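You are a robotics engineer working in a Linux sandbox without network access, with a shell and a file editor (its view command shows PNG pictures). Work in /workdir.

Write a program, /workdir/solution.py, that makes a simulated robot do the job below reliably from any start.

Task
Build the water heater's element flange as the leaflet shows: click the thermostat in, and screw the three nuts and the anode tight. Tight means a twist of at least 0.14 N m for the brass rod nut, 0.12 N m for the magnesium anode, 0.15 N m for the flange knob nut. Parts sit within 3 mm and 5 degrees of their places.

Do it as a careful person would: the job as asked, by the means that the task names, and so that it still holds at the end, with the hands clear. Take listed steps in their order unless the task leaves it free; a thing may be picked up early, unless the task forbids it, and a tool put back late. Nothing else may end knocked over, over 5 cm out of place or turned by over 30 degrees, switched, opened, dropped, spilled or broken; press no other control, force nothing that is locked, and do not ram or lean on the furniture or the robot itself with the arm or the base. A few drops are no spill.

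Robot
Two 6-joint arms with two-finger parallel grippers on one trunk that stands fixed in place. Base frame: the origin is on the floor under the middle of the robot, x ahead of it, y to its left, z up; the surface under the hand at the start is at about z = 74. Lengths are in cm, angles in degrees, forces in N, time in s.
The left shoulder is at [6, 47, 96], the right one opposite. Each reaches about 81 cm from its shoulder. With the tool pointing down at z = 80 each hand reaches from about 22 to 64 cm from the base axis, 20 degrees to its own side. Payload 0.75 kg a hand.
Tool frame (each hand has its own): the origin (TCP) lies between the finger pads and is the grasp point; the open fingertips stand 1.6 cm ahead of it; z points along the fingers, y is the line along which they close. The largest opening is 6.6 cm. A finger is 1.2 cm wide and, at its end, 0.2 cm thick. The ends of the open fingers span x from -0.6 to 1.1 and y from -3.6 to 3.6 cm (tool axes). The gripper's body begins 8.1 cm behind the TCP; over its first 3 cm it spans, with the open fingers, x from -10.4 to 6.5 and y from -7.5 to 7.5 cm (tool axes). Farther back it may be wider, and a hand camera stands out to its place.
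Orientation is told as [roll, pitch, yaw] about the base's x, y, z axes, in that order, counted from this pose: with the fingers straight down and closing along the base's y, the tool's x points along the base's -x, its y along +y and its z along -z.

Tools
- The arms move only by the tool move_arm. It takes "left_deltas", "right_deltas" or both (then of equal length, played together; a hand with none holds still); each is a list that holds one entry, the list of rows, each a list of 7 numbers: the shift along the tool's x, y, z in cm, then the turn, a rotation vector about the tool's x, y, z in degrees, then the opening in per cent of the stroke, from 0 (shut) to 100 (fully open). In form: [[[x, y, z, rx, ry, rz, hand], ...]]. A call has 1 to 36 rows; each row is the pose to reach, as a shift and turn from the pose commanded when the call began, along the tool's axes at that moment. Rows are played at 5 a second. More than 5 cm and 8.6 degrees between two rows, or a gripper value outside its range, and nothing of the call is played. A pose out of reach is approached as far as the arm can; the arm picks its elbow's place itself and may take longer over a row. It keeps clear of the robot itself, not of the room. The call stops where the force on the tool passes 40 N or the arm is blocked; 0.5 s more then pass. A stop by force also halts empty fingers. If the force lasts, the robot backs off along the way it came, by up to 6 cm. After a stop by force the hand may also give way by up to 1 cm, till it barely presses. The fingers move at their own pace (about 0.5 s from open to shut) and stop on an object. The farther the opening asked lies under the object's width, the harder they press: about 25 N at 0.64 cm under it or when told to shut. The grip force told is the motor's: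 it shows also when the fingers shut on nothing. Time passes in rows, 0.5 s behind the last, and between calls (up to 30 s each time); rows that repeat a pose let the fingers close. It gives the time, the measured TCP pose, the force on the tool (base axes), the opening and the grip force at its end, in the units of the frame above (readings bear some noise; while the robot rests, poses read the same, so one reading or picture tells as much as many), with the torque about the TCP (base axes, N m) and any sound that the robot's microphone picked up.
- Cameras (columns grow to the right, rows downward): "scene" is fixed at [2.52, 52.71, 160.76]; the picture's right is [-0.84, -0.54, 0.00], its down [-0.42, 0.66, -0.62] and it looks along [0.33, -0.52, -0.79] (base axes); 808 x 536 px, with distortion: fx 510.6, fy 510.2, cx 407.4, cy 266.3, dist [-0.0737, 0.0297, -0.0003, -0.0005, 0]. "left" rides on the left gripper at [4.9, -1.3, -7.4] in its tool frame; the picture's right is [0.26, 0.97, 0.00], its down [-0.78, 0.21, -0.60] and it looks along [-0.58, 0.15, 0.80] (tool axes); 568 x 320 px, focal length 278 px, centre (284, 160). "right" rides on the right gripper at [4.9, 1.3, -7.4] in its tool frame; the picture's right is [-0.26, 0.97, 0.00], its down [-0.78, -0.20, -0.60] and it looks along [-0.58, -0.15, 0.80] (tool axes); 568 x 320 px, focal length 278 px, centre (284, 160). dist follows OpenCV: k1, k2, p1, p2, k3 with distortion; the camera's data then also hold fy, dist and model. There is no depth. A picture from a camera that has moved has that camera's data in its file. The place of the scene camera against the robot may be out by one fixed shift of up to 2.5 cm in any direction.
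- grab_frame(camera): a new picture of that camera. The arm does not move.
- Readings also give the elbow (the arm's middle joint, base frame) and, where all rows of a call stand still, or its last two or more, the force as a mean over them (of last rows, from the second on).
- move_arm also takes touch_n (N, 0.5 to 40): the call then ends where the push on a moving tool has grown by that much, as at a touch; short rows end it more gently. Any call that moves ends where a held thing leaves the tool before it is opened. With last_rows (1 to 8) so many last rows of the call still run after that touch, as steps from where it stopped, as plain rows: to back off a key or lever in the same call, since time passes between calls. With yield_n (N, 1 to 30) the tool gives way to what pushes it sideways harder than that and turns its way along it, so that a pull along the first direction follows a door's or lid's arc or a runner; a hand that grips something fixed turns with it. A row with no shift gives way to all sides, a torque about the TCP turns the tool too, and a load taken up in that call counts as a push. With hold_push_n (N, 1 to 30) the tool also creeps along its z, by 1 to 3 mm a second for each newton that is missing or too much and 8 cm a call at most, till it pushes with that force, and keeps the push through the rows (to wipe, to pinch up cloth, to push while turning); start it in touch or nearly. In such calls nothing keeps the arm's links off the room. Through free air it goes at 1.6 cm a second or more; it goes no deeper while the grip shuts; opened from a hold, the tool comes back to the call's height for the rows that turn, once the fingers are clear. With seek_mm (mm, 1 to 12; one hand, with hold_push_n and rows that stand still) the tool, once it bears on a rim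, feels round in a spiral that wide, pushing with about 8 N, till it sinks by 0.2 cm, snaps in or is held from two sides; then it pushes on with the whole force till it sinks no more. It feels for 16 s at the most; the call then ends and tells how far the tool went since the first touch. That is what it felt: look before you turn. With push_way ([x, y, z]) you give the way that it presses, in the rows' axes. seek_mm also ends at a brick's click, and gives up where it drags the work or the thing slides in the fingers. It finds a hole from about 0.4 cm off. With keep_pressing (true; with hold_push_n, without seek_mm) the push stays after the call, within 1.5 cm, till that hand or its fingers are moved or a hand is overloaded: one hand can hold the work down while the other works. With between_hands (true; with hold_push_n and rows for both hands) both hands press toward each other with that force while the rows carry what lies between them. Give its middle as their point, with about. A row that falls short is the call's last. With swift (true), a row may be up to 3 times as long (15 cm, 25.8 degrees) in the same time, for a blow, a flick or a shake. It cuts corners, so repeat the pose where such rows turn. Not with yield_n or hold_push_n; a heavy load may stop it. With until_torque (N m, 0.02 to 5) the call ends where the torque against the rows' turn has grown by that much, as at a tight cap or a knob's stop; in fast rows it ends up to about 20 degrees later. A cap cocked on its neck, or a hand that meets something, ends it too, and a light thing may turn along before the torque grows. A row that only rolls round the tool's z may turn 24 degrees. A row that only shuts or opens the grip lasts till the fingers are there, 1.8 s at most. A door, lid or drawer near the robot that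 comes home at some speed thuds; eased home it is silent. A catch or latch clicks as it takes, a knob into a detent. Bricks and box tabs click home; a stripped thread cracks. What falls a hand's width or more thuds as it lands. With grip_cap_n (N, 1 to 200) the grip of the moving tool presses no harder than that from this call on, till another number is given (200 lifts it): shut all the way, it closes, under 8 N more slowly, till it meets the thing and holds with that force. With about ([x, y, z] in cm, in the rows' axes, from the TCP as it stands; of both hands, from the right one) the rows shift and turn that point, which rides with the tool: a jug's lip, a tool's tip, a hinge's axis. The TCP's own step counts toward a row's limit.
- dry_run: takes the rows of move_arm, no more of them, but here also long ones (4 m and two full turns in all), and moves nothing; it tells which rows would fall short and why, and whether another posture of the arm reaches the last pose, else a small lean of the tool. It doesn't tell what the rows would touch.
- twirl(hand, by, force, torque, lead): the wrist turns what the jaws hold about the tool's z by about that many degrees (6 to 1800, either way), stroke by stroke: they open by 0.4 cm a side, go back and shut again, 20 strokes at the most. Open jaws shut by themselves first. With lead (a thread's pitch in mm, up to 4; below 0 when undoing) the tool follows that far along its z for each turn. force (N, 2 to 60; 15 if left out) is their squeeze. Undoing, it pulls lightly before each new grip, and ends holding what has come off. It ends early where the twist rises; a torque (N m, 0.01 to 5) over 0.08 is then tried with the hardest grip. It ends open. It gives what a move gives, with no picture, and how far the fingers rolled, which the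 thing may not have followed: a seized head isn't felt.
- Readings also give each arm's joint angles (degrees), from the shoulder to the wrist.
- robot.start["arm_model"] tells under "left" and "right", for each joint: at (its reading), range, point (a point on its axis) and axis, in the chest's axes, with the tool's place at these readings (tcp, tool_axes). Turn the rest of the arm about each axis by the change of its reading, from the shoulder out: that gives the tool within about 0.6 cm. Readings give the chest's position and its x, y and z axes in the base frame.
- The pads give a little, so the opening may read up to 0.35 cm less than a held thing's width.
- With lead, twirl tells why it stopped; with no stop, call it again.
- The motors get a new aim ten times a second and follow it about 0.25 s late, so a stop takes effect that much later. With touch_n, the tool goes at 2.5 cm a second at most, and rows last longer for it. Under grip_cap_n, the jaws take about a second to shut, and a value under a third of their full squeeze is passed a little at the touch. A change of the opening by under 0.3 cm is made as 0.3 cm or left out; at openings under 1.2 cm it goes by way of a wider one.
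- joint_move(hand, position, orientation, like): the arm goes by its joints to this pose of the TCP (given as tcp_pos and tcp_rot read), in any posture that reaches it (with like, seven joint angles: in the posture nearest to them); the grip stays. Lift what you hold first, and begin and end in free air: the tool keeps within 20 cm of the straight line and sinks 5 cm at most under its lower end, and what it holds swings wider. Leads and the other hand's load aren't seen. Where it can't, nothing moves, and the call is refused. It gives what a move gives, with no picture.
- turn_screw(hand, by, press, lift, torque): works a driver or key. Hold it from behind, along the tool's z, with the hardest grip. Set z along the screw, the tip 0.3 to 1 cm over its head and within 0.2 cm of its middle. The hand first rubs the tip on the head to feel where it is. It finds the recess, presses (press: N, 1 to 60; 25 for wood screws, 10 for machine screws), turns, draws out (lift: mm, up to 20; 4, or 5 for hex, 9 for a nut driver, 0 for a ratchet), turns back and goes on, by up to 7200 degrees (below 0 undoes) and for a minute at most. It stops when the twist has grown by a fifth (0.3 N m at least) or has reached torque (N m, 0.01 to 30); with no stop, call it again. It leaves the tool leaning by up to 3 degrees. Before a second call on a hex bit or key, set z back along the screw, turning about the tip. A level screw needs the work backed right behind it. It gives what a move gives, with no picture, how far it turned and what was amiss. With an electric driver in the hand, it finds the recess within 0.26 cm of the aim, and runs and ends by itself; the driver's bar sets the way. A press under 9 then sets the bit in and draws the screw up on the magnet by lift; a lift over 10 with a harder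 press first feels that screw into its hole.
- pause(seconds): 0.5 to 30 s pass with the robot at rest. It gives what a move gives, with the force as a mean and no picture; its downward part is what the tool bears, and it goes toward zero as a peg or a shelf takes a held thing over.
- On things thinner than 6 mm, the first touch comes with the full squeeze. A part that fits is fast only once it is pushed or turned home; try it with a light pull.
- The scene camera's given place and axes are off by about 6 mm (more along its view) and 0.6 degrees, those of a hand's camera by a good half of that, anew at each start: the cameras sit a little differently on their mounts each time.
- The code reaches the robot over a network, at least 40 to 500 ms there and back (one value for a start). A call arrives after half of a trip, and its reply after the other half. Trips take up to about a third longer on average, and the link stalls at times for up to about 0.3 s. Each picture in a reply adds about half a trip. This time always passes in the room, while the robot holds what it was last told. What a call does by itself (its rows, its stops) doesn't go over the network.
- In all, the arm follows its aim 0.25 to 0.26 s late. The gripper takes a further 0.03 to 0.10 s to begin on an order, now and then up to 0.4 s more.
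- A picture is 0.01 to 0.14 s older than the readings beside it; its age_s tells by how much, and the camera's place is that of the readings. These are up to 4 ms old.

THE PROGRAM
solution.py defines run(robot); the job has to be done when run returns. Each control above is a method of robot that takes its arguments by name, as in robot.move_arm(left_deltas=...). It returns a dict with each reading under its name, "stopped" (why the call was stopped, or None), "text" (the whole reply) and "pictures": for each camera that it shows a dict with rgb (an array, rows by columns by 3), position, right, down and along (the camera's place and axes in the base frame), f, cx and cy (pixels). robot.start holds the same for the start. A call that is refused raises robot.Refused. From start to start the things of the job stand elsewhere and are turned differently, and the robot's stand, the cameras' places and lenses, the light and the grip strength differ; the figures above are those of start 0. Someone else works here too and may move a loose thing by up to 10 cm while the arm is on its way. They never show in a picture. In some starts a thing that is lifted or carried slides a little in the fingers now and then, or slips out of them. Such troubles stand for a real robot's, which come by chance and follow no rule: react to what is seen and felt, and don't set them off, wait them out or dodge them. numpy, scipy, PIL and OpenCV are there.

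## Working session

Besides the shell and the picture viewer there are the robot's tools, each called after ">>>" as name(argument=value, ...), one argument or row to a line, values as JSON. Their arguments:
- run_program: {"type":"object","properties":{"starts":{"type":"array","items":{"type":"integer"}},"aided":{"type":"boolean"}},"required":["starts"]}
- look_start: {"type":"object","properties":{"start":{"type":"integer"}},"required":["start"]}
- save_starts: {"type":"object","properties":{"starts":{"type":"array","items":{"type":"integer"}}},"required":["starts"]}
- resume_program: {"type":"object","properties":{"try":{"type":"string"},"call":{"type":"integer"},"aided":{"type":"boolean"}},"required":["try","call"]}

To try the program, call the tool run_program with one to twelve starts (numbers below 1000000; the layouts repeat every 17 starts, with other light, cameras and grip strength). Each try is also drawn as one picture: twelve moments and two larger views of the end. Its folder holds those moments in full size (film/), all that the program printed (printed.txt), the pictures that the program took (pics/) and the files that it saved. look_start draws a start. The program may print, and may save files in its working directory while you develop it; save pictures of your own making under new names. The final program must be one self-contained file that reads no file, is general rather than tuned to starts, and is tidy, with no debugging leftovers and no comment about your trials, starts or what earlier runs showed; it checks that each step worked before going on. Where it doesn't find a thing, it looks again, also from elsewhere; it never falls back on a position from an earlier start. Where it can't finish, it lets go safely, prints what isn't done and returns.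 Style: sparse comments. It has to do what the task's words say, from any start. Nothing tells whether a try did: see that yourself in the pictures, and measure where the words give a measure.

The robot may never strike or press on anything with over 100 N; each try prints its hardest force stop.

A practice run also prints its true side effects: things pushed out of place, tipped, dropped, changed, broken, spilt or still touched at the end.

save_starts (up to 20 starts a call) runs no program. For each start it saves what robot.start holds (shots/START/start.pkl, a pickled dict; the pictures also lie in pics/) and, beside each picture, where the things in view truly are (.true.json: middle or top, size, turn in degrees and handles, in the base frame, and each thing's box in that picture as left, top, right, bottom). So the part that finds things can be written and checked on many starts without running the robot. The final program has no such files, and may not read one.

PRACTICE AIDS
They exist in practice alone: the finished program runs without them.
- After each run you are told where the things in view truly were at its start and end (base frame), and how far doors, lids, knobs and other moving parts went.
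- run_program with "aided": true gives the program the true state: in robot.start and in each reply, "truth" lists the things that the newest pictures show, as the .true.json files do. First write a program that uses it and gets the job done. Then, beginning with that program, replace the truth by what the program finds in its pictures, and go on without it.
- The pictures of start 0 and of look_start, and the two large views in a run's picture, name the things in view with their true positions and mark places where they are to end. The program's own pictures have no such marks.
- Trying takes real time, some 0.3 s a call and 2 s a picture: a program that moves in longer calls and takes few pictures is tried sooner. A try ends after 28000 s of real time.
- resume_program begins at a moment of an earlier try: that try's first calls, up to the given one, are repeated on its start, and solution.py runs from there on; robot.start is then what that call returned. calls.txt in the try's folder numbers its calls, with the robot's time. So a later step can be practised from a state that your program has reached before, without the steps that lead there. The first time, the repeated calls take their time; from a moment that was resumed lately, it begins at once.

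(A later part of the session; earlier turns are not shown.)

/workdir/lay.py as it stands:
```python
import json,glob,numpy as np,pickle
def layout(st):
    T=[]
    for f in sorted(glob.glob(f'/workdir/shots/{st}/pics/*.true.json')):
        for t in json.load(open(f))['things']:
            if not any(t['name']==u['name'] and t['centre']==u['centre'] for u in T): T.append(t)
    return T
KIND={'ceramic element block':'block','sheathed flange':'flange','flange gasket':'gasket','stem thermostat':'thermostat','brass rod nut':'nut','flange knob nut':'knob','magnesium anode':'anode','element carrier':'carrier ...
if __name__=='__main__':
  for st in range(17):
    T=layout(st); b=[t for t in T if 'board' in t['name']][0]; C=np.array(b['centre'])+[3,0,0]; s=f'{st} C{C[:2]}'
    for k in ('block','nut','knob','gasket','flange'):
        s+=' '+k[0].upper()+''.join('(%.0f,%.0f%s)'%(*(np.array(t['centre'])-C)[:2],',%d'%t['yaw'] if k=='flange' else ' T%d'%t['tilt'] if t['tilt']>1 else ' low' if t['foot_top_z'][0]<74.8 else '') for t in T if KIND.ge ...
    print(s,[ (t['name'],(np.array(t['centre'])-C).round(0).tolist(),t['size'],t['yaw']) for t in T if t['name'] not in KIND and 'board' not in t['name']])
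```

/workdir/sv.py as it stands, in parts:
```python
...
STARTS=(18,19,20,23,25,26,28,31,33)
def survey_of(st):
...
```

```bash
cd /workdir && cat src/60_steps.py x_tools.py x_turn.py
```

```text
# ---------------------------------------------------------------- handling parts

FLANGE_WEIGHT, FLANGE_BALANCE = 6.5, vec(0, 0.35, 3)
IN_HAND = [0.2, 0.2, 0.25, 3, 3, 2.5]


def pick(cell, plan):
    arm, part, grip = plan.arm, plan.part, plan.grip
    cell.travel(arm, arm.solve(backed(part.pose @ grip.pose)), grip=grip.opening)
    note("pre", cell.fit(part, [cell.look(arm)], [0.3, 0.3, 0.05, 0.5, 0.5, 1]), part)
    pose = part.pose @ grip.pose
    arm.glide(pose.shifted(0.9 * UP), pace=1.2)
    arm.come_down(pose)
    arm.squeeze(0)
    note("shut", arm.opening, pose.step_to(arm.tool))
    if abs(arm.opening + 0.1 - grip.width) > 0.4:
        arm.squeeze(grip.opening)
        arm.glide(backed(pose), pace=1)
        raise Trouble(f"the grip missed the {part.kind}")
    part.put(part.pose.shifted(pose.R[:, 1] * (pose.R[:, 1] @ (arm.tool.p - pose.p))), arm)
    arm.held, arm.load = part, FLANGE_WEIGHT * (part.kind == "flange")
    arm.glide(arm.tool.shifted(lift_of(part) * UP), pace=0.8, free=False)
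    if arm.load:
        axis, pivot = arm.tool.R[:, 1], arm.tool(PAD)
        hang = part.pose(FLANGE_BALANCE) - pivot
        part.put(part.pose.turned(axis * np.degrees(np.arctan2(np.cross(UP, hang) @ axis, -hang[2])), pivot), arm)
    note("held", cell.fit(part, [cell.look(arm)], [0.2, 0.2, 0.2, 1, 1, 1]), part)


def release(plan):
    arm, part = plan.arm, plan.part
    part.put(part.pose)
    arm.held, arm.load = None, 0.0
    arm.relax()
    arm.squeeze(plan.grip.opening)
    arm.glide(backed(arm.tool), pace=0.8, free=False)


def watch(cell, plan, above, mark, distance):
    """Brings the part over its place and the other hand's camera to see it from the side."""
    arm, part, watcher = plan.arm, plan.part, cell.other(plan.arm)
    poses = above.shifted(2.5 * UP), plan.goal, plan.goal.toward(above, 0.5)
    path = [arm.solve(pose @ plan.grip.pose) for pose in poses]
    cell.make_way(arm, path)
    cell.travel(arm, path[0])
    heading = bearing(arm.tool.R[:, 2]) + watcher.sign * 90
    cell.travel(watcher, cell.find_view(watcher, part, above(mark), heading, 25, distance, path), grip=FULL_OPENING)


def recheck(cell, plan, tag="check"):
    before = plan.part.pose
    found = cell.fit(plan.part, [cell.look(arm) for arm in cell.arms], IN_HAND)
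    note(tag, found, plan.part, plan.goal.step_to(plan.part.pose))


def at_height(pose, z):
    return pose.shifted((z - pose.p[2]) * UP)


def line_up(cell, plan, above, tolerance=0.1, sway=1.0):
    """Brings the held part to a pose, as both cameras see it."""
    arm, part = plan.arm, plan.part
    mouth = np.r_[ROD, 0] * bool(arm.load)
    recheck(cell, plan, "over")
    for attempt in range(4):
        # The flange swings about the line between the pads, which no turn of the hand can mend.
        swing = arm.tool.R[:, 1] * (above.step_to(part.pose)[3:] @ arm.tool.R[:, 1]) * bool(arm.load)
        arm.settle(above.turned(swing, above(mouth)) @ part.local.inv, 0.7 * tolerance, part.local(mouth), sway)
        recheck(cell, plan, "align")
        miss, skew = (part.pose(mouth) - above(mouth))[:2], above.step_to(part.pose)[3:] - swing
        if np.linalg.norm(miss) < tolerance * (1 + attempt / 2) and np.abs(skew).max() < 1.5:
            break


def let_down(plan, z, aside=(0, 0, 0)):
    """Sinks the held part to a height by a pure shift; gives how far above it the part stays."""
    way = (z - plan.part.pose.p[2]) * UP + aside
    plan.arm.slide(*np.linspace(0 * way, way, int(abs(way[2]) / 0.35) + 2)[1:])
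    return plan.part.pose.p[2] - z


def thread_on(cell, plan, entry, mark=(0, 0, 0.8), distance=15, depth=0.3, sway=1.0):
    """Lowers the part onto the rod, stud or hole that it meets at the height entry."""
    arm, part, above = plan.arm, plan.part, at_height(plan.goal, entry + 0.7)
    watch(cell, plan, above, mark, distance)
    for aside in ((0, 0), (0, 0), (0.13, 0), (-0.07, 0.12), (-0.07, -0.12), (0, 0)):
        line_up(cell, plan, above.shifted([*aside, 0]), sway=sway)
        let_down(plan, entry - 0.7)
        note("plain", plan.goal.step_to(part.pose), state(arm))
        if part.kind != "block":
            arm.bear_down(3)
        recheck(cell, plan)
        if part.pose.p[2] < entry - depth:
            return
        arm.glide(above.shifted(UP) @ part.local.inv, pace=0.6, free=False)
    raise Trouble(f"the {part.kind} does not go on")


def lower(plan, z, yaw=0.0):
    """Runs the held part down its guide to a height; gives how far above it the part stays."""
    arm, part = plan.arm, plan.part
    goal = plan.goal.turned(yaw * UP, np.r_[ROD, 0])
    heights = np.linspace(part.pose.p[2], z, int(abs(part.pose.p[2] - z) / 0.7) + 2)[1:]
    arm.play([arm.solve(at_height(goal, h) @ part.local.inv) for h in heights], pace=1, free=False)
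    note("lower", plan.goal.step_to(part.pose), state(arm))
    return part.pose.p[2] - z


def planned(cell, part, goal, entry):
    plan = Plan(cell, part, part.pose, goal, entry + 3.2 - goal.p[2])
    note("plan", part.kind, round(plan.score, 2), plan.arm.side, plan.grip.heading, plan.grip.tilt, plan.goal.yaw + plan.grip.heading)
    if plan.score < 0.1:
        raise Trouble(f"no grip for the {part.kind}")
    pick(cell, plan)
    return plan


def seat(part, pose):
    part.put(pose)
    part.seated = True


def click_thermostat(cell, part):
    plan = planned(cell, part, Pose([*SOCKET, 1.0]), 1.5)
    plan.arm.heard = ""
    thread_on(cell, plan, 1.5, depth=0.15)
    for force in (10, 15, 20, 25, 30):
        if "snap" not in plan.arm.heard:
            plan.arm.bear_down(force)
            note("click", force, plan.goal.step_to(part.pose), plan.arm.heard, state(plan.arm))
    release(plan)
    seat(part, plan.goal)


def stack_block(cell, part, level):
    plan = planned(cell, part, Pose([*ROD, PEDESTAL_TOP + level * BLOCK_HEIGHT]), ROD_TOP)
    thread_on(cell, plan, ROD_TOP)
    if lower(plan, plan.goal.p[2] - 0.3) > 0.5:
        plan.arm.bear_down(4)
    release(plan)
    seat(part, plan.goal)


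def fit_flange(cell, part):
    plan = planned(cell, part, Pose([0, 0, SHOULDER_TOP]), 19)
    arm, axis = plan.arm, np.r_[ROD, 0]
    watch(cell, plan, at_height(plan.goal, 19.5), (0, 0, -2), 28)
    line_up(cell, plan, at_height(plan.goal, 18.8), 0.15)
    plumb = (axis - part.pose(axis + 13.6 * UP)) * [1, 1, 0]
    let_down(plan, 16.0)
    let_down(plan, 14.4, plumb)
    recheck(cell, plan)
    for z in (12.0, 6.3, 4.3, 3.0):
        recheck(cell, plan, "stage")
        for yaw in (0, 2.5, -2.5, 5, -5, 0):
            if lower(plan, z, yaw) < 0.7:
                break
    recheck(cell, plan)
    release(plan)
    seat(part, plan.goal)
    note("flange", cell.fit(part, [cell.look(a) for a in cell.arms], [0.15, 0.15, 0.3, 1, 1, 2]), part, part.pose.p)
    part.datum = True


def fit_gasket(cell, part):
    plan = planned(cell, part, Pose([0, 0, 4.45]), 19.1)
    arm, wide = plan.arm, plan.goal.shifted([-0.34, -0.2, 0])
    watch(cell, plan, at_height(wide, 20), (0, 0, -5), 28)
    line_up(cell, plan, at_height(wide, 20), 0.25)
    arm.glide(at_height(wide, 7) @ part.local.inv, pace=1.2, free=False)
    line_up(cell, plan, at_height(plan.goal, 5.4), 0.1, 0.2)
    let_down(plan, 4.2)
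    recheck(cell, plan)
    release(plan)
    seat(part, at_height(plan.goal, 3.75))
    note("gasket", cell.fit(part, [cell.look(a) for a in cell.arms], [0.2, 0.2, 0.3, 2, 2, 1]), part, part.pose.p)


# ---------------------------------------------------------------- turning parts on their threads

# For each kind: the heights where it meets its thread and where it is home, the pitch, and the force to rub it with.
THREADS = {"nut": (ROD_TOP, 16.65, 0.1, 3.2), "knob": (STUD_TOP, 3.75, 0.125, 3.0), "anode": (5.8, 4.5, 0.125, 2.5)}
TIGHT = 0.22


class Strokes:
    """The arm and grips with the longest free swing round a part on its thread."""

    def __init__(self, cell, part):
        self.cell, self.part, self.bias, best = cell, part, np.zeros(3), 0
        self.home, self.pitch, self.force = THREADS[part.kind][1:]
        for arm, family in itertools.product(cell.arms, grips(part)):
            run = []
            for grip in family:
                poses = [Pose([*part.pose.p[:2], z]) @ grip.pose for z in (self.home, part.pose.p[2])]
                room = roominess(cell, arm, part, poses, grip.opening)
                run = run + [(grip, room)] if room > 0.35 else []
                score = min(len(run), 8) * np.mean([room for _, room in run[-8:]] or [0]) - 8 * grip.cost
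                if len(run) > 2 and score > best:
                    best, self.arm, self.grip, self.swing = score, arm, grip, 10 * (len(run[-8:]) - 1)
        if not best:
            raise Trouble(f"no room to turn the {part.kind}")

    def pose(self, turned):
        return Pose(self.part.pose.p, rot_z(-turned)) @ self.grip.pose

    def path(self, start, end, step=7.5):
        angles = np.linspace(start, end, int(np.ceil(abs(end - start) / step)) + 1)
        return [self.arm.solve(self.pose(a).shifted(self.bias)) for a in angles]

    def begin(self):
        arm, pose = self.arm, self.pose(self.swing / 2)
        self.cell.make_way(arm, self.path(0, self.swing, 20))
        self.cell.travel(arm, arm.solve(backed(pose)), grip=self.grip.opening)
        arm.glide(pose.shifted(0.6 * UP), pace=1.2)
        arm.glide(pose, pace=0.4)

    def turns_left(self):
        """Looks how high the part stands and what the hand is off by."""
        cell, arm, part = self.cell, self.arm, self.part
        cell.loosen(0.1)
        view, axis = cell.look(arm), part.pose.p[:2]
        found = cell.fit(part, [view], [0.05, 0.05, 0.3, 0.3, 0.3, 0.1])
        note("turns", found, part, part.pose.p, view.score[:2], self.pose(self.swing / 2).step_to(arm.tool)[:3], cell.errors[36:])
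        part.put(Pose([*axis, max(part.pose.p[2], self.home)]))
        self.bias += 0.7 * (self.pose(self.swing / 2).p - arm.tool.p)
        return (part.pose.p[2] - self.home) / self.pitch

    def rub(self, cycles):
        """Spins the loose part by drawing each finger along it in turn."""
        arm, pose = self.arm, self.pose(self.swing / 2).shifted(self.bias)
        ahead = unit(pose.R[:, 2] * [1, 1, 0])
        left = np.cross(UP, ahead)
        loop = [(-1, -1), (0, -1), (1, -1), (1, 0), (1, 1), (0, 1), (-1, 1), (-1, 0)]
        path = [arm.strained(arm.solve(pose.shifted((1.2 * a + 0.35) * ahead + 0.25 * b * left)), self.force * b * left)
                for a, b in loop]
        arm.play(path * cycles + [arm.solve(pose)], pace=1.5, grip=self.grip.width + 0.5, free=False)

    def twist(self):
        """One stroke with the hardest grip; tells whether the twist rose to that of a tight part."""
        arm, tight = self.arm, False
        arm.play(self.path(self.swing / 2, 0), grip=self.grip.opening, free=False)
        arm.squeeze(0)
        try:
            arm.play(self.path(0, self.swing, 4), pace=4, free=False, until_torque=TIGHT)
        except Trouble:
            tight = "torque grew" in arm.reply["stopped"]
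        turned = wrap(self.grip.heading - bearing(arm.tool.R[:, 2]))
        note("twist", turned, self.pose(turned).step_to(arm.tool)[:3], state(arm), arm.reply["stopped"], arm.heard)
        arm.relax()
        arm.squeeze(self.grip.opening)
        arm.play(self.path(turned, self.swing / 2))
        return tight


def screw_home(cell, part):
    strokes, firm = Strokes(cell, part), 0
    note("strokes", strokes.arm.side, strokes.grip.heading, strokes.swing, strokes.grip.tilt)
    strokes.begin()
    for _ in range(9):
        turns = strokes.turns_left()
        if not firm:
            strokes.rub(int(4 * min(turns + 0.75, 4)))
            if turns > 3.25:
                continue
            strokes.turns_left()
        firm = firm + 1 if strokes.twist() else 0
        if firm == 2:
            break
    strokes.turns_left()
    strokes.arm.glide(backed(strokes.arm.tool), pace=0.8)
    seat(part, part.pose)


def start_thread(cell, part, axis, **options):
    entry = THREADS[part.kind][0]
    plan = planned(cell, part, Pose([*axis, entry - 0.6]), entry)
    thread_on(cell, plan, entry, **options)
    release(plan)
    part.put(Pose([*axis, part.pose.p[2]]))


import pickle,time
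np.set_printoptions(precision=2,suppress=True,linewidth=220)
KIND={'ceramic element block':'block','sheathed flange':'flange','flange gasket':'gasket','stem thermostat':'thermostat','brass rod nut':'nut','flange knob nut':'knob','magnesium anode':'anode','element carrier':'carrier'}
class Spy:
    # records truth and pictures
    def __init__(s,robot): s.r=robot; s.start=robot.start; s.Refused=robot.Refused; s.truth=robot.start.get('truth',[]); s.n=0; s.t=0; s.last=None; s.log=[]
    def __getattr__(s,k):
        f=getattr(s.r,k)
        def g(**kw):
            r=f(**kw); s.n+=1; s.last=r; s.t=r.get('t',s.t)
            s.log.append((s.n,k,kw,{a:b for a,b in r.items() if a not in ('pictures',)}))
            if k=='grab_frame': s.pic=r['pictures'][kw['camera']]; s.truth=r.get('truth',[])
            return r
        return g
def all_truth(robot):
    T=[]
    for t in robot.start['truth']+robot.grab_frame(camera='scene')['truth']:
        if not any(t['name']==u['name'] and np.linalg.norm(np.array(t['centre'])-u['centre'])<1 for u in T): T.append(t)
    return T
def truth_parts(cell,T):
    b=[t for t in T if 'board' in t['name']][0]; C=vec(b['centre'][0]+3,b['centre'][1],74.9); cell.C=C; cell.set_origin(Pose(C))
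    for t in T:
        k=KIND.get(t['name'])
        if k and k!='carrier':
            p=Part(k,Pose()); p.put(Pose(vec(*t['centre'])-C-[0,0,p.height/2],rot_z(t['yaw']+90))); cell.parts.append(p)
            if k in ('thermostat','anode'): cell.parts.append(Part('tray' if k=='thermostat' else 'cup',Pose(p.pose.p*[1,1,0])))
def pack(view,robot,**k):
    pic=dict(robot.pic); pic['rgb']=cv2.imencode('.png',pic['rgb'])[1]
    return dict(side=view.arm.side,q=view.q,opening=view.opening,pic=pic,cam=(view.node.pose.p,view.node.pose.R),truth=robot.truth,other=(view.others[0].pose.p,view.others[0].pose.R),eye=(view.arm.eye.p,view.arm.eye.R),**k)
def start_up(robot):
    cell=Cell(robot); G.update(robot=robot,cell=cell); truth_parts(cell,all_truth(robot))
    for arm in cell.arms: arm.glide(arm.tool.shifted(UP*max(0.1,30-arm.tool.p[2])))
    for arm in cell.arms: cell.travel(arm,REST)
    for arm in cell.arms:
        s=arm.sign
        first=True
        for pt,h,tl,d in [(vec(0,0,3),s*45,5,36),(vec(0,0,5),s*5,20,30),(vec(0,0,6),s*90,15,30),(vec(0,0,8),s*45,45,22),(vec(0,0,3),s*30,20,20),(vec(-6,0,0),s*140,0,32)]:
            q=arm.solve(cell.view_pose(arm,pt,h,tl,d))
            if arm.slack(q)<0 or cell.gaps(arm,[q]).min()<2: continue
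            cell.travel(arm,q); first=not cell.learn_from(cell.snap(arm),40 if first else 10) and first
        cell.travel(arm,REST)
    return cell
def tr(robot,cell,part):
    c=[t for t in robot.truth if KIND.get(t['name'])==part.kind]
    for t in robot.truth:
        if 'carrier' in t['name']: cell.C=vec(*t['centre'][:2],74.9)
    if not c: return 'unseen'
    t=min(c,key=lambda t:np.linalg.norm(vec(*t['centre'])-cell.C-part.middle))
    return 'err %s yaw %.1f/%s lean %.1f/%s'%(part.middle-(vec(*t['centre'])-cell.C),part.pose.yaw,t['yaw']+90,part.pose.lean,t['tilt'])
SHOTS=[]
def keep(cell,tag):
    for e in cell.found:
        im=cv2.resize(e.view.rgb[:,:,::-1],None,fx=2,fy=2,interpolation=cv2.INTER_CUBIC)
        for u,o,s in zip(e.pixels,e.offset,e.strength):
            q=(u+0.5)*2-0.5; cv2.circle(im,(int(q[0]*16),int(q[1]*16)),14,(0,255,0) if abs(o)<1.1 and s>0.3 else (255,0,255),-1,cv2.LINE_AA,4)
        im=np.ascontiguousarray(im[::-1,::-1]); cv2.putText(im,tag,(260,24),0,0.8,(0,255,255),2); cv2.imwrite('o%03d_%s.jpg'%(len(SHOTS),tag),im); SHOTS.append(tag)
def state(arm): return '%s F%s M%s %s'%(arm.opening,arm.reply[arm.side+'_ft_force'],arm.reply[arm.side+'_moment'],[l for l in arm.reply['text'].split('\n') if 'sound' in l.lower() or 'heard' in l.lower()])

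import io,base64,traceback
def checkpoint(robot,name,*objs):
    class P(pickle.Pickler):
        def persistent_id(s,o):
            if o is robot: return 'robot'
            if isinstance(o,type) and o.__module__==__name__: return o.__name__
            if isinstance(o,dict) and 'pictures' in o and 'text' in o: return 'reply'
    for o in objs:
        if hasattr(o,'found'): o.found=[]
    with open('ck_%s.pkl'%name,'wb') as f: P(f).dump((robot.n,objs))
    print('CHECKPOINT',name,'call',robot.n)
def restore(robot):
    class U(pickle.Unpickler):
        def persistent_load(s,k): return robot if k=='robot' else robot.start if k=='reply' else globals()[k]
    robot.n,objs=U(io.BytesIO(base64.b64decode(STATE))).load()
    G.update(robot=robot,cell=objs[0])
    for p in objs[0].parts:
        f=Part(p.kind,Pose()); p.solids,p.screens,p.bulk,p.height,p.radius=f.solids,f.screens,f.bulk,f.height,f.radius
    return objs
def run(robot):
    robot=Spy(robot)
    try: main(robot)
    except Exception: print(traceback.format_exc()[-1200:])
    pickle.dump(robot.log,open('log.pkl','wb'))
def said(arm): return ' | '.join(l for l in arm.reply['text'].split('\n') if l.strip() and 'joints allow' not in l and not l.startswith(('left_','right_','chest','t:')))[:400]
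def kind(cell,k): return [p for p in cell.parts if p.kind==k]

def truth_of(robot,cell,part):
    c=[t for t in robot.truth if KIND.get(t['name'])==part.kind]
    if not c: return 'unseen'
    t=min(c,key=lambda t:np.linalg.norm(vec(*t['centre'])-cell.C-part.middle))
    return 'T %s yaw %s tilt %s'%(vec(*t['centre'])-cell.C-[0,0,part.height/2],t['yaw'],t['tilt'])

G={}
def note(tag,*a):
    robot,cell=G['robot'],G['cell']; out=[]
    for v in a:
        if isinstance(v,Part):
            out.append(tr(robot,cell,v)); keep(cell,tag)
        elif isinstance(v,tuple): out.append('(%s)'%' '.join('%.2f'%x for x in v))
        elif isinstance(v,float): out.append('%.2f'%v)
        else: out.append(str(v))
    print('%4d %s'%(robot.t,tag),*out)

SIG=[[45.9, 28.6], [61.0, 3.4], [55.0, 35.7], [40.2, 6.9], [60.4, 15.9], [35.4, 44.7], [39.1, 31.6], [59.5, 24.1], [36.6, 4.3], [51.8, 36.8], [49.8, 22.2], [31.0, 24.5], [32.6, 35.5], [38.4, 39.8], [29.8, 5.2], [39.7, 0.1], [40.8, 14.4]]
def layout_no(cell):
    p=(kind(cell,'nut')[0].middle+cell.C)[:2]; return int(np.linalg.norm(np.array(SIG)-p,axis=1).argmin())
def do_knob(cell,n):
    p=sorted([p for p in kind(cell,'knob') if not p.seated],key=lambda p:-p.pose.p[1])[0 if n==0 else -1]
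    start_thread(cell,p,STUDS[n]); screw_home(cell,p)
def do_anode(cell):
    p=kind(cell,'anode')[0]; start_thread(cell,p,kind(cell,'flange')[0].pose([*BOSS,0])[:2],mark=(0,0,4),distance=20,sway=0.4); screw_home(cell,p)
def main(robot):
    cell=start_up(robot); n=layout_no(cell); print('layout',n,robot.t); fl=kind(cell,'flange')[0]
    if n in (0,):
        click_thermostat(cell,kind(cell,'thermostat')[0])
        for k,b in enumerate(sorted(kind(cell,'block'),key=lambda p:-p.pose.p[1])): stack_block(cell,b,k)
        checkpoint(robot,'stack',cell)
        fit_flange(cell,fl)
    if n in (7,):
        nut=kind(cell,'nut')[0]; start_thread(cell,nut,ROD); screw_home(cell,nut); fit_flange(cell,fl)
    if n==5:
        click_thermostat(cell,kind(cell,'thermostat')[0]); fit_flange(cell,fl); fit_gasket(cell,kind(cell,'gasket')[0])
    if n==13:
        fit_flange(cell,fl); do_knob(cell,1)
    if n==12:
        fit_flange(cell,fl); do_anode(cell)
    if n==15:
        fit_flange(cell,fl); fit_gasket(cell,kind(cell,'gasket')[0]); do_knob(cell,0)
```

```bash
cd /workdir; cat sv.py devl.py off.py an20.py; cat x_survey.py | head -60; ls runs shots shots/0 shots/0/pics
```

```text
from off import *
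STARTS=(18,19,20,23,25,26,28,31,33)
def survey_of(st):
    d=pickle.load(open(f'/workdir/runs/024_start{st}/survey.pkl','rb'))
    cell=Cell(Fake(st%17)); truth_parts(cell,d['T']); truth=cell.parts[1:]
    for p in truth:
        c=[t for t in d['T'] if KIND.get(t['name'])==p.kind]
        p.tilt=min(c,key=lambda t:np.linalg.norm(vec(*t['centre'])-cell.C-p.middle))['tilt'] if c else 0
    views=[unpack(e) for e in d['views']]
    for v in views: v.screens=[v.hand]+v.others
    pic=dict(d['scenes'][0]['pic']); pic['rgb']=cv2.imdecode(pic['rgb'],1)
    return cell,truth,views,pic,d
import dev,glob,os; from dev import *; dev.G=globals(); load(*[os.path.basename(f)[:-3] for f in sorted(glob.glob('/workdir/src/*.py'))]); exec(open('/workdir/x_tools.py').read())
def unpack(e,sigma=None):
    pic=dict(e['pic']); pic['rgb']=cv2.imdecode(pic['rgb'],1); v=View(pic,Node(Pose(*e['cam']),sigma))
    v.others=[Node(Pose(*e['other']),screens=hand_screens(e.get('other_opening',6.6)))]; v.e=e; v.opening=e['opening']
    if 'eye' in e: v.hand=Node(Pose(*e['eye']).inv,parent=v.node,screens=hand_screens(e['opening']))
    return v
from devl import *
import lay,sys,time
class Fake:
    class Refused(Exception): pass
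    def __init__(s,st): s.start=pickle.load(open(f'/workdir/shots/{st}/start.pkl','rb')); s.t=0; s.truth=[]
def cell_of(st):
    r=Fake(st); cell=Cell(r); truth_parts(cell,lay.layout(st))
    for a in cell.arms: a.aim=a.q=REST
    return cell
def why(cell,arm,part,tool,opening):
    q=arm.solve(tool); hand=hand_balls(opening,arm.sign); balls=cell.arm_balls(arm,q,hand); out=[]
    for name,g in [('room',bulk_gap(cell.room,balls))]+[(p.kind,p.gap(balls)) for p in cell.parts if p is not part]:
        if g.min()<1.2: k=g.argmin(); out.append((name,round(g.min(),2),hand[k,:3].round(1).tolist() if k<len(hand) else 'arm'))
    return q.round(0),round(arm.slack(q)),out
from sv import *
F={}
for st in STARTS:
    cell,truth,views,pic,d=survey_of(st)
    g=np.stack(np.meshgrid(np.arange(-20,15,1.5),np.arange(-44,45,1.5),[0]),-1).reshape(-1,3)
    for v in views:
        s=v.sees(g,cell.parts+v.screens)
        if s.sum()<30: continue
        img=np.log(cv2.GaussianBlur(v.rgb.astype(np.float32),(0,0),0.8)+8)
        col=v.sample(v.project(g[s])[:,None],img)[:,0]; board=np.median(col,0)
        def add(k,pts,skip=None):
            s=v.sees(pts,[p for p in cell.parts if p is not skip]+v.screens)
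            if s.any():
                c=v.sample(v.project(pts[s])[:,None],img)[:,0]-board
                F.setdefault(k,[]).append(np.c_[c[:,0]-c[:,1],c[:,2]-c[:,1],c[:,1]])
        add('board',g)
        add('table',np.array([(x,y,-.9) for x in (-23,) for y in range(-45,45,3)]+[(x,y,-.9) for x in range(-20,15,3) for y in (-52,52)],float))
        add('platform',np.array([(10-cell.C[0],y,8.4) for y in range(-30,30,3)],float))
        for p in truth:
            r=np.random.default_rng(0).uniform(-1,1,(20,3))
            pts={'block':r*[1.4,1.4,.3]+[0,0,2],'nut':r*[.6,.6,.3]+[0,0,.8],'knob':r*[.6,.6,.5]+[0,0,1.2],'thermostat':r*[.6,.6,.4]+[0,0,1.5],'flange':r*[5,5,0]+[0,0,.3],'anode':r*[.4,.4,5]+[0,0,11],'cup':r*[1.3,1.3,1]+[0,0,2],'gasket':5.12*unit(r*[1,1,0])+[0,0,.6],'tray':r*0}[p.kind]
            if p.kind!='tray': add(p.kind,p.pose(pts),p)
for k,c in F.items():
    c=np.concatenate(c); print('%10s'%k,len(c),*[np.percentile(c[:,i],[5,25,50,75,95]).round(2) for i in range(3)])
def main(robot):
    t0=time.time(); cell=Cell(robot); G.update(robot=robot,cell=cell); T=all_truth(robot); truth_parts(cell,T); log=[]; scenes=[]
    def scene():
        r=robot.grab_frame(camera='scene'); pic=dict(r['pictures']['scene']); pic['rgb']=cv2.imencode('.png',pic['rgb'])[1]
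        scenes.append(dict(pic=pic,q=[a.q for a in cell.arms],truth=r['truth']))
    for arm in cell.arms: arm.glide(arm.tool.shifted(UP*max(0.1,30-arm.tool.p[2])))
    for arm in cell.arms: cell.travel(arm,REST)
    scene(); T=T+[t for t in robot.truth if not any(t['name']==u['name'] and np.linalg.norm(np.array(t['centre'])-u['centre'])<1 for u in T)]
    cell.parts=cell.parts[:1]; truth_parts(cell,T)
    for arm in cell.arms:
        s=arm.sign
        for pt,h,tl,d in [(vec(0,0,3),45,5,36),(vec(0,0,5),5,20,30),(vec(0,0,8),45,45,22),(vec(0,0,6),90,15,30),(vec(-8,0,0),135,-5,34),(vec(-15,-22*s,0),100,-15,40),(vec(0,-26*s,0),20,-12,40)]:
            q=arm.solve(cell.view_pose(arm,pt,s*h,tl,d))
            if arm.slack(q)<0 or cell.gaps(arm,[q]).min()<2: print('skip',arm.side,pt,q); continue
            cell.travel(arm,q); v=cell.snap(arm); ok=cell.learn_from(v,40 if arm.doubt[6,6]>0.5 else 10); log.append(pack(v,robot,ok=ok)); print(int(ok),end='')
        cell.travel(arm,REST)
    pickle.dump(dict(views=log,scenes=scenes,C=cell.C,T=T,errors=[a.errors for a in cell.arms],mount=[(a.mount.p,a.mount.R) for a in cell.arms]),open('survey.pkl','wb'))
    print(' sim',robot.t,'real',t0%10000,time.time()%10000)
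runs:
002_start1
003_start6
004_start6
005_start0
006_start0
007_start0
007_start1
007_start4
008_start6
009_start6
010_start6
011_start0
012_start1
013_start1
014_start6
015_start0
016_start0
017_start0
018_start0
019_start0
020_start0
021_start0
022_start0
023_start0
024_start18
024_start19
024_start20
024_start23
024_start25
024_start26
024_start28
024_start31
024_start33
025_start0
025_start12
025_start13
025_start15
025_start5
025_start7
026_start0
026_start12
026_start13
026_start15
026_start5
026_start7

shots:
0
1
10
11
12
13
14
15
16
2
3
4
5
6
7
8
9

shots/0:
pics
start.pkl

shots/0/pics:
000_left.json
000_left.png
000_left.true.json
000_right.json
000_right.png
000_right.true.json
000_scene.json
000_scene.png
000_scene.true.json
```

View /workdir/start0/pics/000_scene.png

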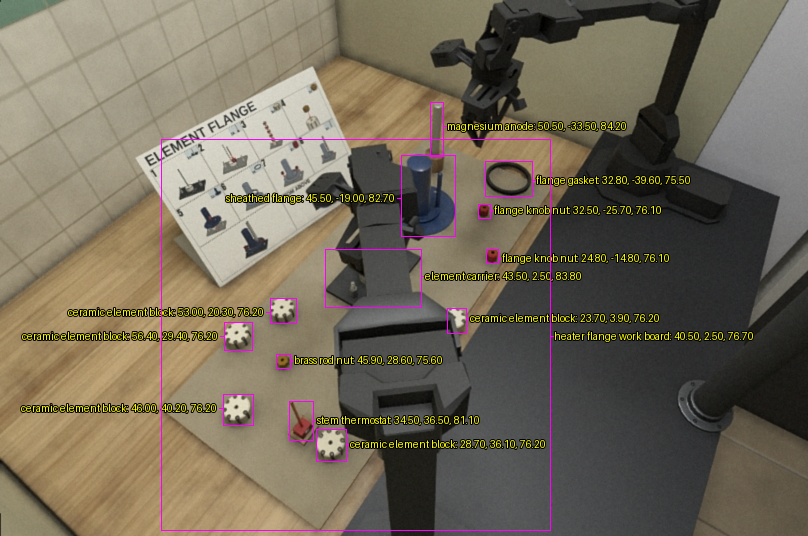

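```bash
cd /workdir && cat dev.py lay.py mont.py; cat > an21.py <<'E'
from sv import *
ims=[]
for st in STARTS:
    cell,truth,views,pic,d=survey_of(st)
    ims.append(cv2.resize(pic['rgb'][:,:,::-1],(606,402),interpolation=cv2.INTER_AREA))
cv2.imwrite('tmp/a.png',np.vstack([np.hstack(ims[i:i+3]) for i in (0,3,6)]))
cell,truth,views,pic,d=survey_of(25)
ims=[v.rgb[::-1,::-1,::-1] for v in views]; print(len(ims))
while len(ims)%3: ims.append(ims[0]*0)
cv2.imwrite('tmp/b.png',np.vstack([np.hstack(ims[i:i+3]) for i in range(0,len(ims),3)]))
E
python an21.py; python lay.py | head -40
```

```text
import pickle,glob,time,sys,json
def load(*names):
    for n in names: exec(compile(open(f'/workdir/src/{n}.py').read(),n,'exec'),G)
def overlay(edges,scale=2,flip=True,crop=None,label=''):
    import cv2,numpy as np
    v=edges.view; im=cv2.resize(v.rgb[:,:,::-1],None,fx=scale,fy=scale,interpolation=cv2.INTER_CUBIC)
    for i,u in enumerate(edges.pixels):
        ok=hasattr(edges,'offset') and abs(edges.offset[i])<1.1 and edges.strength[i]>0.3
        q=(u+0.5)*scale-0.5
        cv2.circle(im,(int(q[0]*16),int(q[1]*16)),int(0.9*16),(0,255,0) if ok else (255,0,255),-1,cv2.LINE_AA,4)
    if crop is not None: im=im[crop[1]*scale:crop[3]*scale,crop[0]*scale:crop[2]*scale]
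    if flip: im=im[::-1,::-1]
    im=np.ascontiguousarray(im); cv2.putText(im,label,(4,16),0,0.55,(0,255,255),1)
    return im
def sheet(ims,cols,name='/workdir/tmp/a.png'):
    import cv2,numpy as np
    h=max(i.shape[0] for i in ims); w=max(i.shape[1] for i in ims)
    ims=[cv2.copyMakeBorder(i,0,h-i.shape[0],0,w-i.shape[1],0) for i in ims]
    while len(ims)%cols: ims.append(ims[0]*0)
    cv2.imwrite(name,np.vstack([np.hstack(ims[i:i+cols]) for i in range(0,len(ims),cols)]))
import json,glob,numpy as np,pickle
def layout(st):
    T=[]
    for f in sorted(glob.glob(f'/workdir/shots/{st}/pics/*.true.json')):
        for t in json.load(open(f))['things']:
            if not any(t['name']==u['name'] and t['centre']==u['centre'] for u in T): T.append(t)
    return T
KIND={'ceramic element block':'block','sheathed flange':'flange','flange gasket':'gasket','stem thermostat':'thermostat','brass rod nut':'nut','flange knob nut':'knob','magnesium anode':'anode','element carrier':'carrier'}
if __name__=='__main__':
  for st in range(17):
    T=layout(st); b=[t for t in T if 'board' in t['name']][0]; C=np.array(b['centre'])+[3,0,0]; s=f'{st} C{C[:2]}'
    for k in ('block','nut','knob','gasket','flange'):
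        s+=' '+k[0].upper()+''.join('(%.0f,%.0f%s)'%(*(np.array(t['centre'])-C)[:2],',%d'%t['yaw'] if k=='flange' else ' T%d'%t['tilt'] if t['tilt']>1 else ' low' if t['foot_top_z'][0]<74.8 else '') for t in T if KIND.get(t['name'])==k)
    print(s,[ (t['name'],(np.array(t['centre'])-C).round(0).tolist(),t['size'],t['yaw']) for t in T if t['name'] not in KIND and 'board' not in t['name']])
import sys,cv2,numpy as np
# mont.py out cols scale flip files...
out,cols,sc,flip=sys.argv[1],int(sys.argv[2]),float(sys.argv[3]),int(sys.argv[4])
ims=[]
for f in sys.argv[5:]:
    im=cv2.imread(f)
    if flip: im=im[::-1,::-1]
    im=cv2.resize(im,None,fx=sc,fy=sc,interpolation=cv2.INTER_CUBIC if sc>1 else cv2.INTER_AREA)
    cv2.putText(im,f.split('/')[-1][:-4],(4,14),0,0.5,(0,255,0),1); ims.append(im)
h=max(i.shape[0] for i in ims); w=max(i.shape[1] for i in ims)
ims=[cv2.copyMakeBorder(i,0,h-i.shape[0],0,w-i.shape[1],0) for i in ims]
while len(ims)%cols: ims.append(ims[0]*0)
cv2.imwrite(out,np.vstack([np.hstack(ims[i:i+cols]) for i in range(0,len(ims),cols)]))
9
0 C[43.5  2.5] B(13,27)(-20,1)(-15,34)(10,18)(2,38) N(2,26) K(-19,-17)(-11,-28) G(-11,-42) F(2,-22,-90) []
1 C[48.5  2.5] B(10,30)(-22,2 T24)(-2,38)(8,19)(-1,28) N(12,1) K(-20,14)(-16,-42) G(-18,-25) F(2,-22,-90) [('element flange leaflet', [30.0, 6.0, 11.0], [42.0, 19.3, 26.5], -96.0)]
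2 C[43.5  2.5] B(-7,40)(-13,-3)(-5,17)(-9,26)(-15,34) N(12,33) K(-20,7)(-20,-31) G(-5,-45 T9) F(2,-21,103) [('element flange leaflet', [30.0, 8.0, 11.0], [42.0, 19.3, 26.5], -99.0)]
3 C[53.5  2.5] B(-17,14)(-11,25)(10,28)(-16,34)(-22,21 T16) N(-13,4) K(12,-35)(-9,-2) G(1,-46 T8) F(2,-22,-90) []
4 C[53.5 -2.5] B(-16,-6)(3,36)(-21,32)(4,26)(-5,43) N(7,18) K(-16,-19)(-13,1) G(-8,-40) F(-4,-21,1) []
5 C[48.5  2.5] B(4,32)(-3,39)(12,2)(-9,26)(-19,8) N(-13,42) K(-14,1)(-19,-7) G(-8,-41) F(2,-22,-90) []
6 C[43.5  2.5] B(-19,20)(-18,38)(-11,5)(5,32)(-4,35) N(-4,29) K(-24,-5 T90)(-14,-7) G(-4,-40) F(2,-22,-90) [('element flange leaflet', [27.0, -4.0, 11.0], [42.0, 19.3, 26.5], -92.0)]
7 C[48.5  2.5] B(-19,1)(-17,25)(-12,7)(-1,29)(7,29) N(11,22) K(-16,-37)(11,-9) G(-3,-44) F(2,-22,-90) []
8 C[48.5 -2.5] B(-5,40)(-16,-7)(-19,36)(-10,14)(3,34) N(-12,7) K(-2,17)(18,-24 T90) G(-16,-35) F(2,-22,-90) [('element flange leaflet', [28.0, 7.0, 11.0], [42.0, 19.3, 26.5], -94.0)]
9 C[43.5  2.5] B(2,29)(-6,39)(13,6)(-10,20)(-13,-3) N(8,34) K(12,-3)(-16,11) G(-17,-36) F(0,-24,80) []
10 C[48.5  2.5] B(1,36)(-10,-2)(14,-4)(-21,32)(-15,39) N(1,20) K(-16,-34)(-17,-2) G(-18,-24) F(4,-20,164) []
11 C[53.5  2.5] B(2,17)(12,9)(-16,36)(3,37)(-16,6) N(-22,22 T90) K(-20,-10)(2,-45) G(-16,-30) F(5,-22,-78) []
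12 C[48.5  2.5] B(-11,23)(-1,21)(-5,43)(-17,-2)(8,25) N(-16,33) K(-12,-43)(7,-44) G(-17,-32) F(2,-22,-90) []
13 C[43.5  2.5] B(-20,-1)(-6,25)(-11,3)(4,19)(-21,24) N(-5,37) K(-7,16)(6,-41) G(-6,-44) F(6,-22,8) []
14 C[48.5  2.5] B(-10,25)(-3,23)(-22,24 T19)(-12,4)(0,34) N(-19,3) K(-12,-3)(-24,-28 T90) G(-11,-41) F(-6,-21,-3) [('element flange leaflet', [31.0, 5.0, 11.0], [42.0, 19.3, 26.5], -94.0)]
15 C[48.5  2.5] B(-17,11)(12,-4)(6,34)(13,18)(1,24) N(-9,-2) K(-16,-1)(-20,-26) G(-11,-40) F(2,-22,-90) [('element flange leaflet', [30.0, -8.0, 11.0], [42.0, 19.3, 26.5], -96.0)]
16 C[48.5 -2.5] B(15,29)(-19,5)(12,8)(-23,12 T15)(7,35) N(-8,17) K(-18,-31)(-14,-14) G(-12,-45 T9) F(4,-24,-13) []
```

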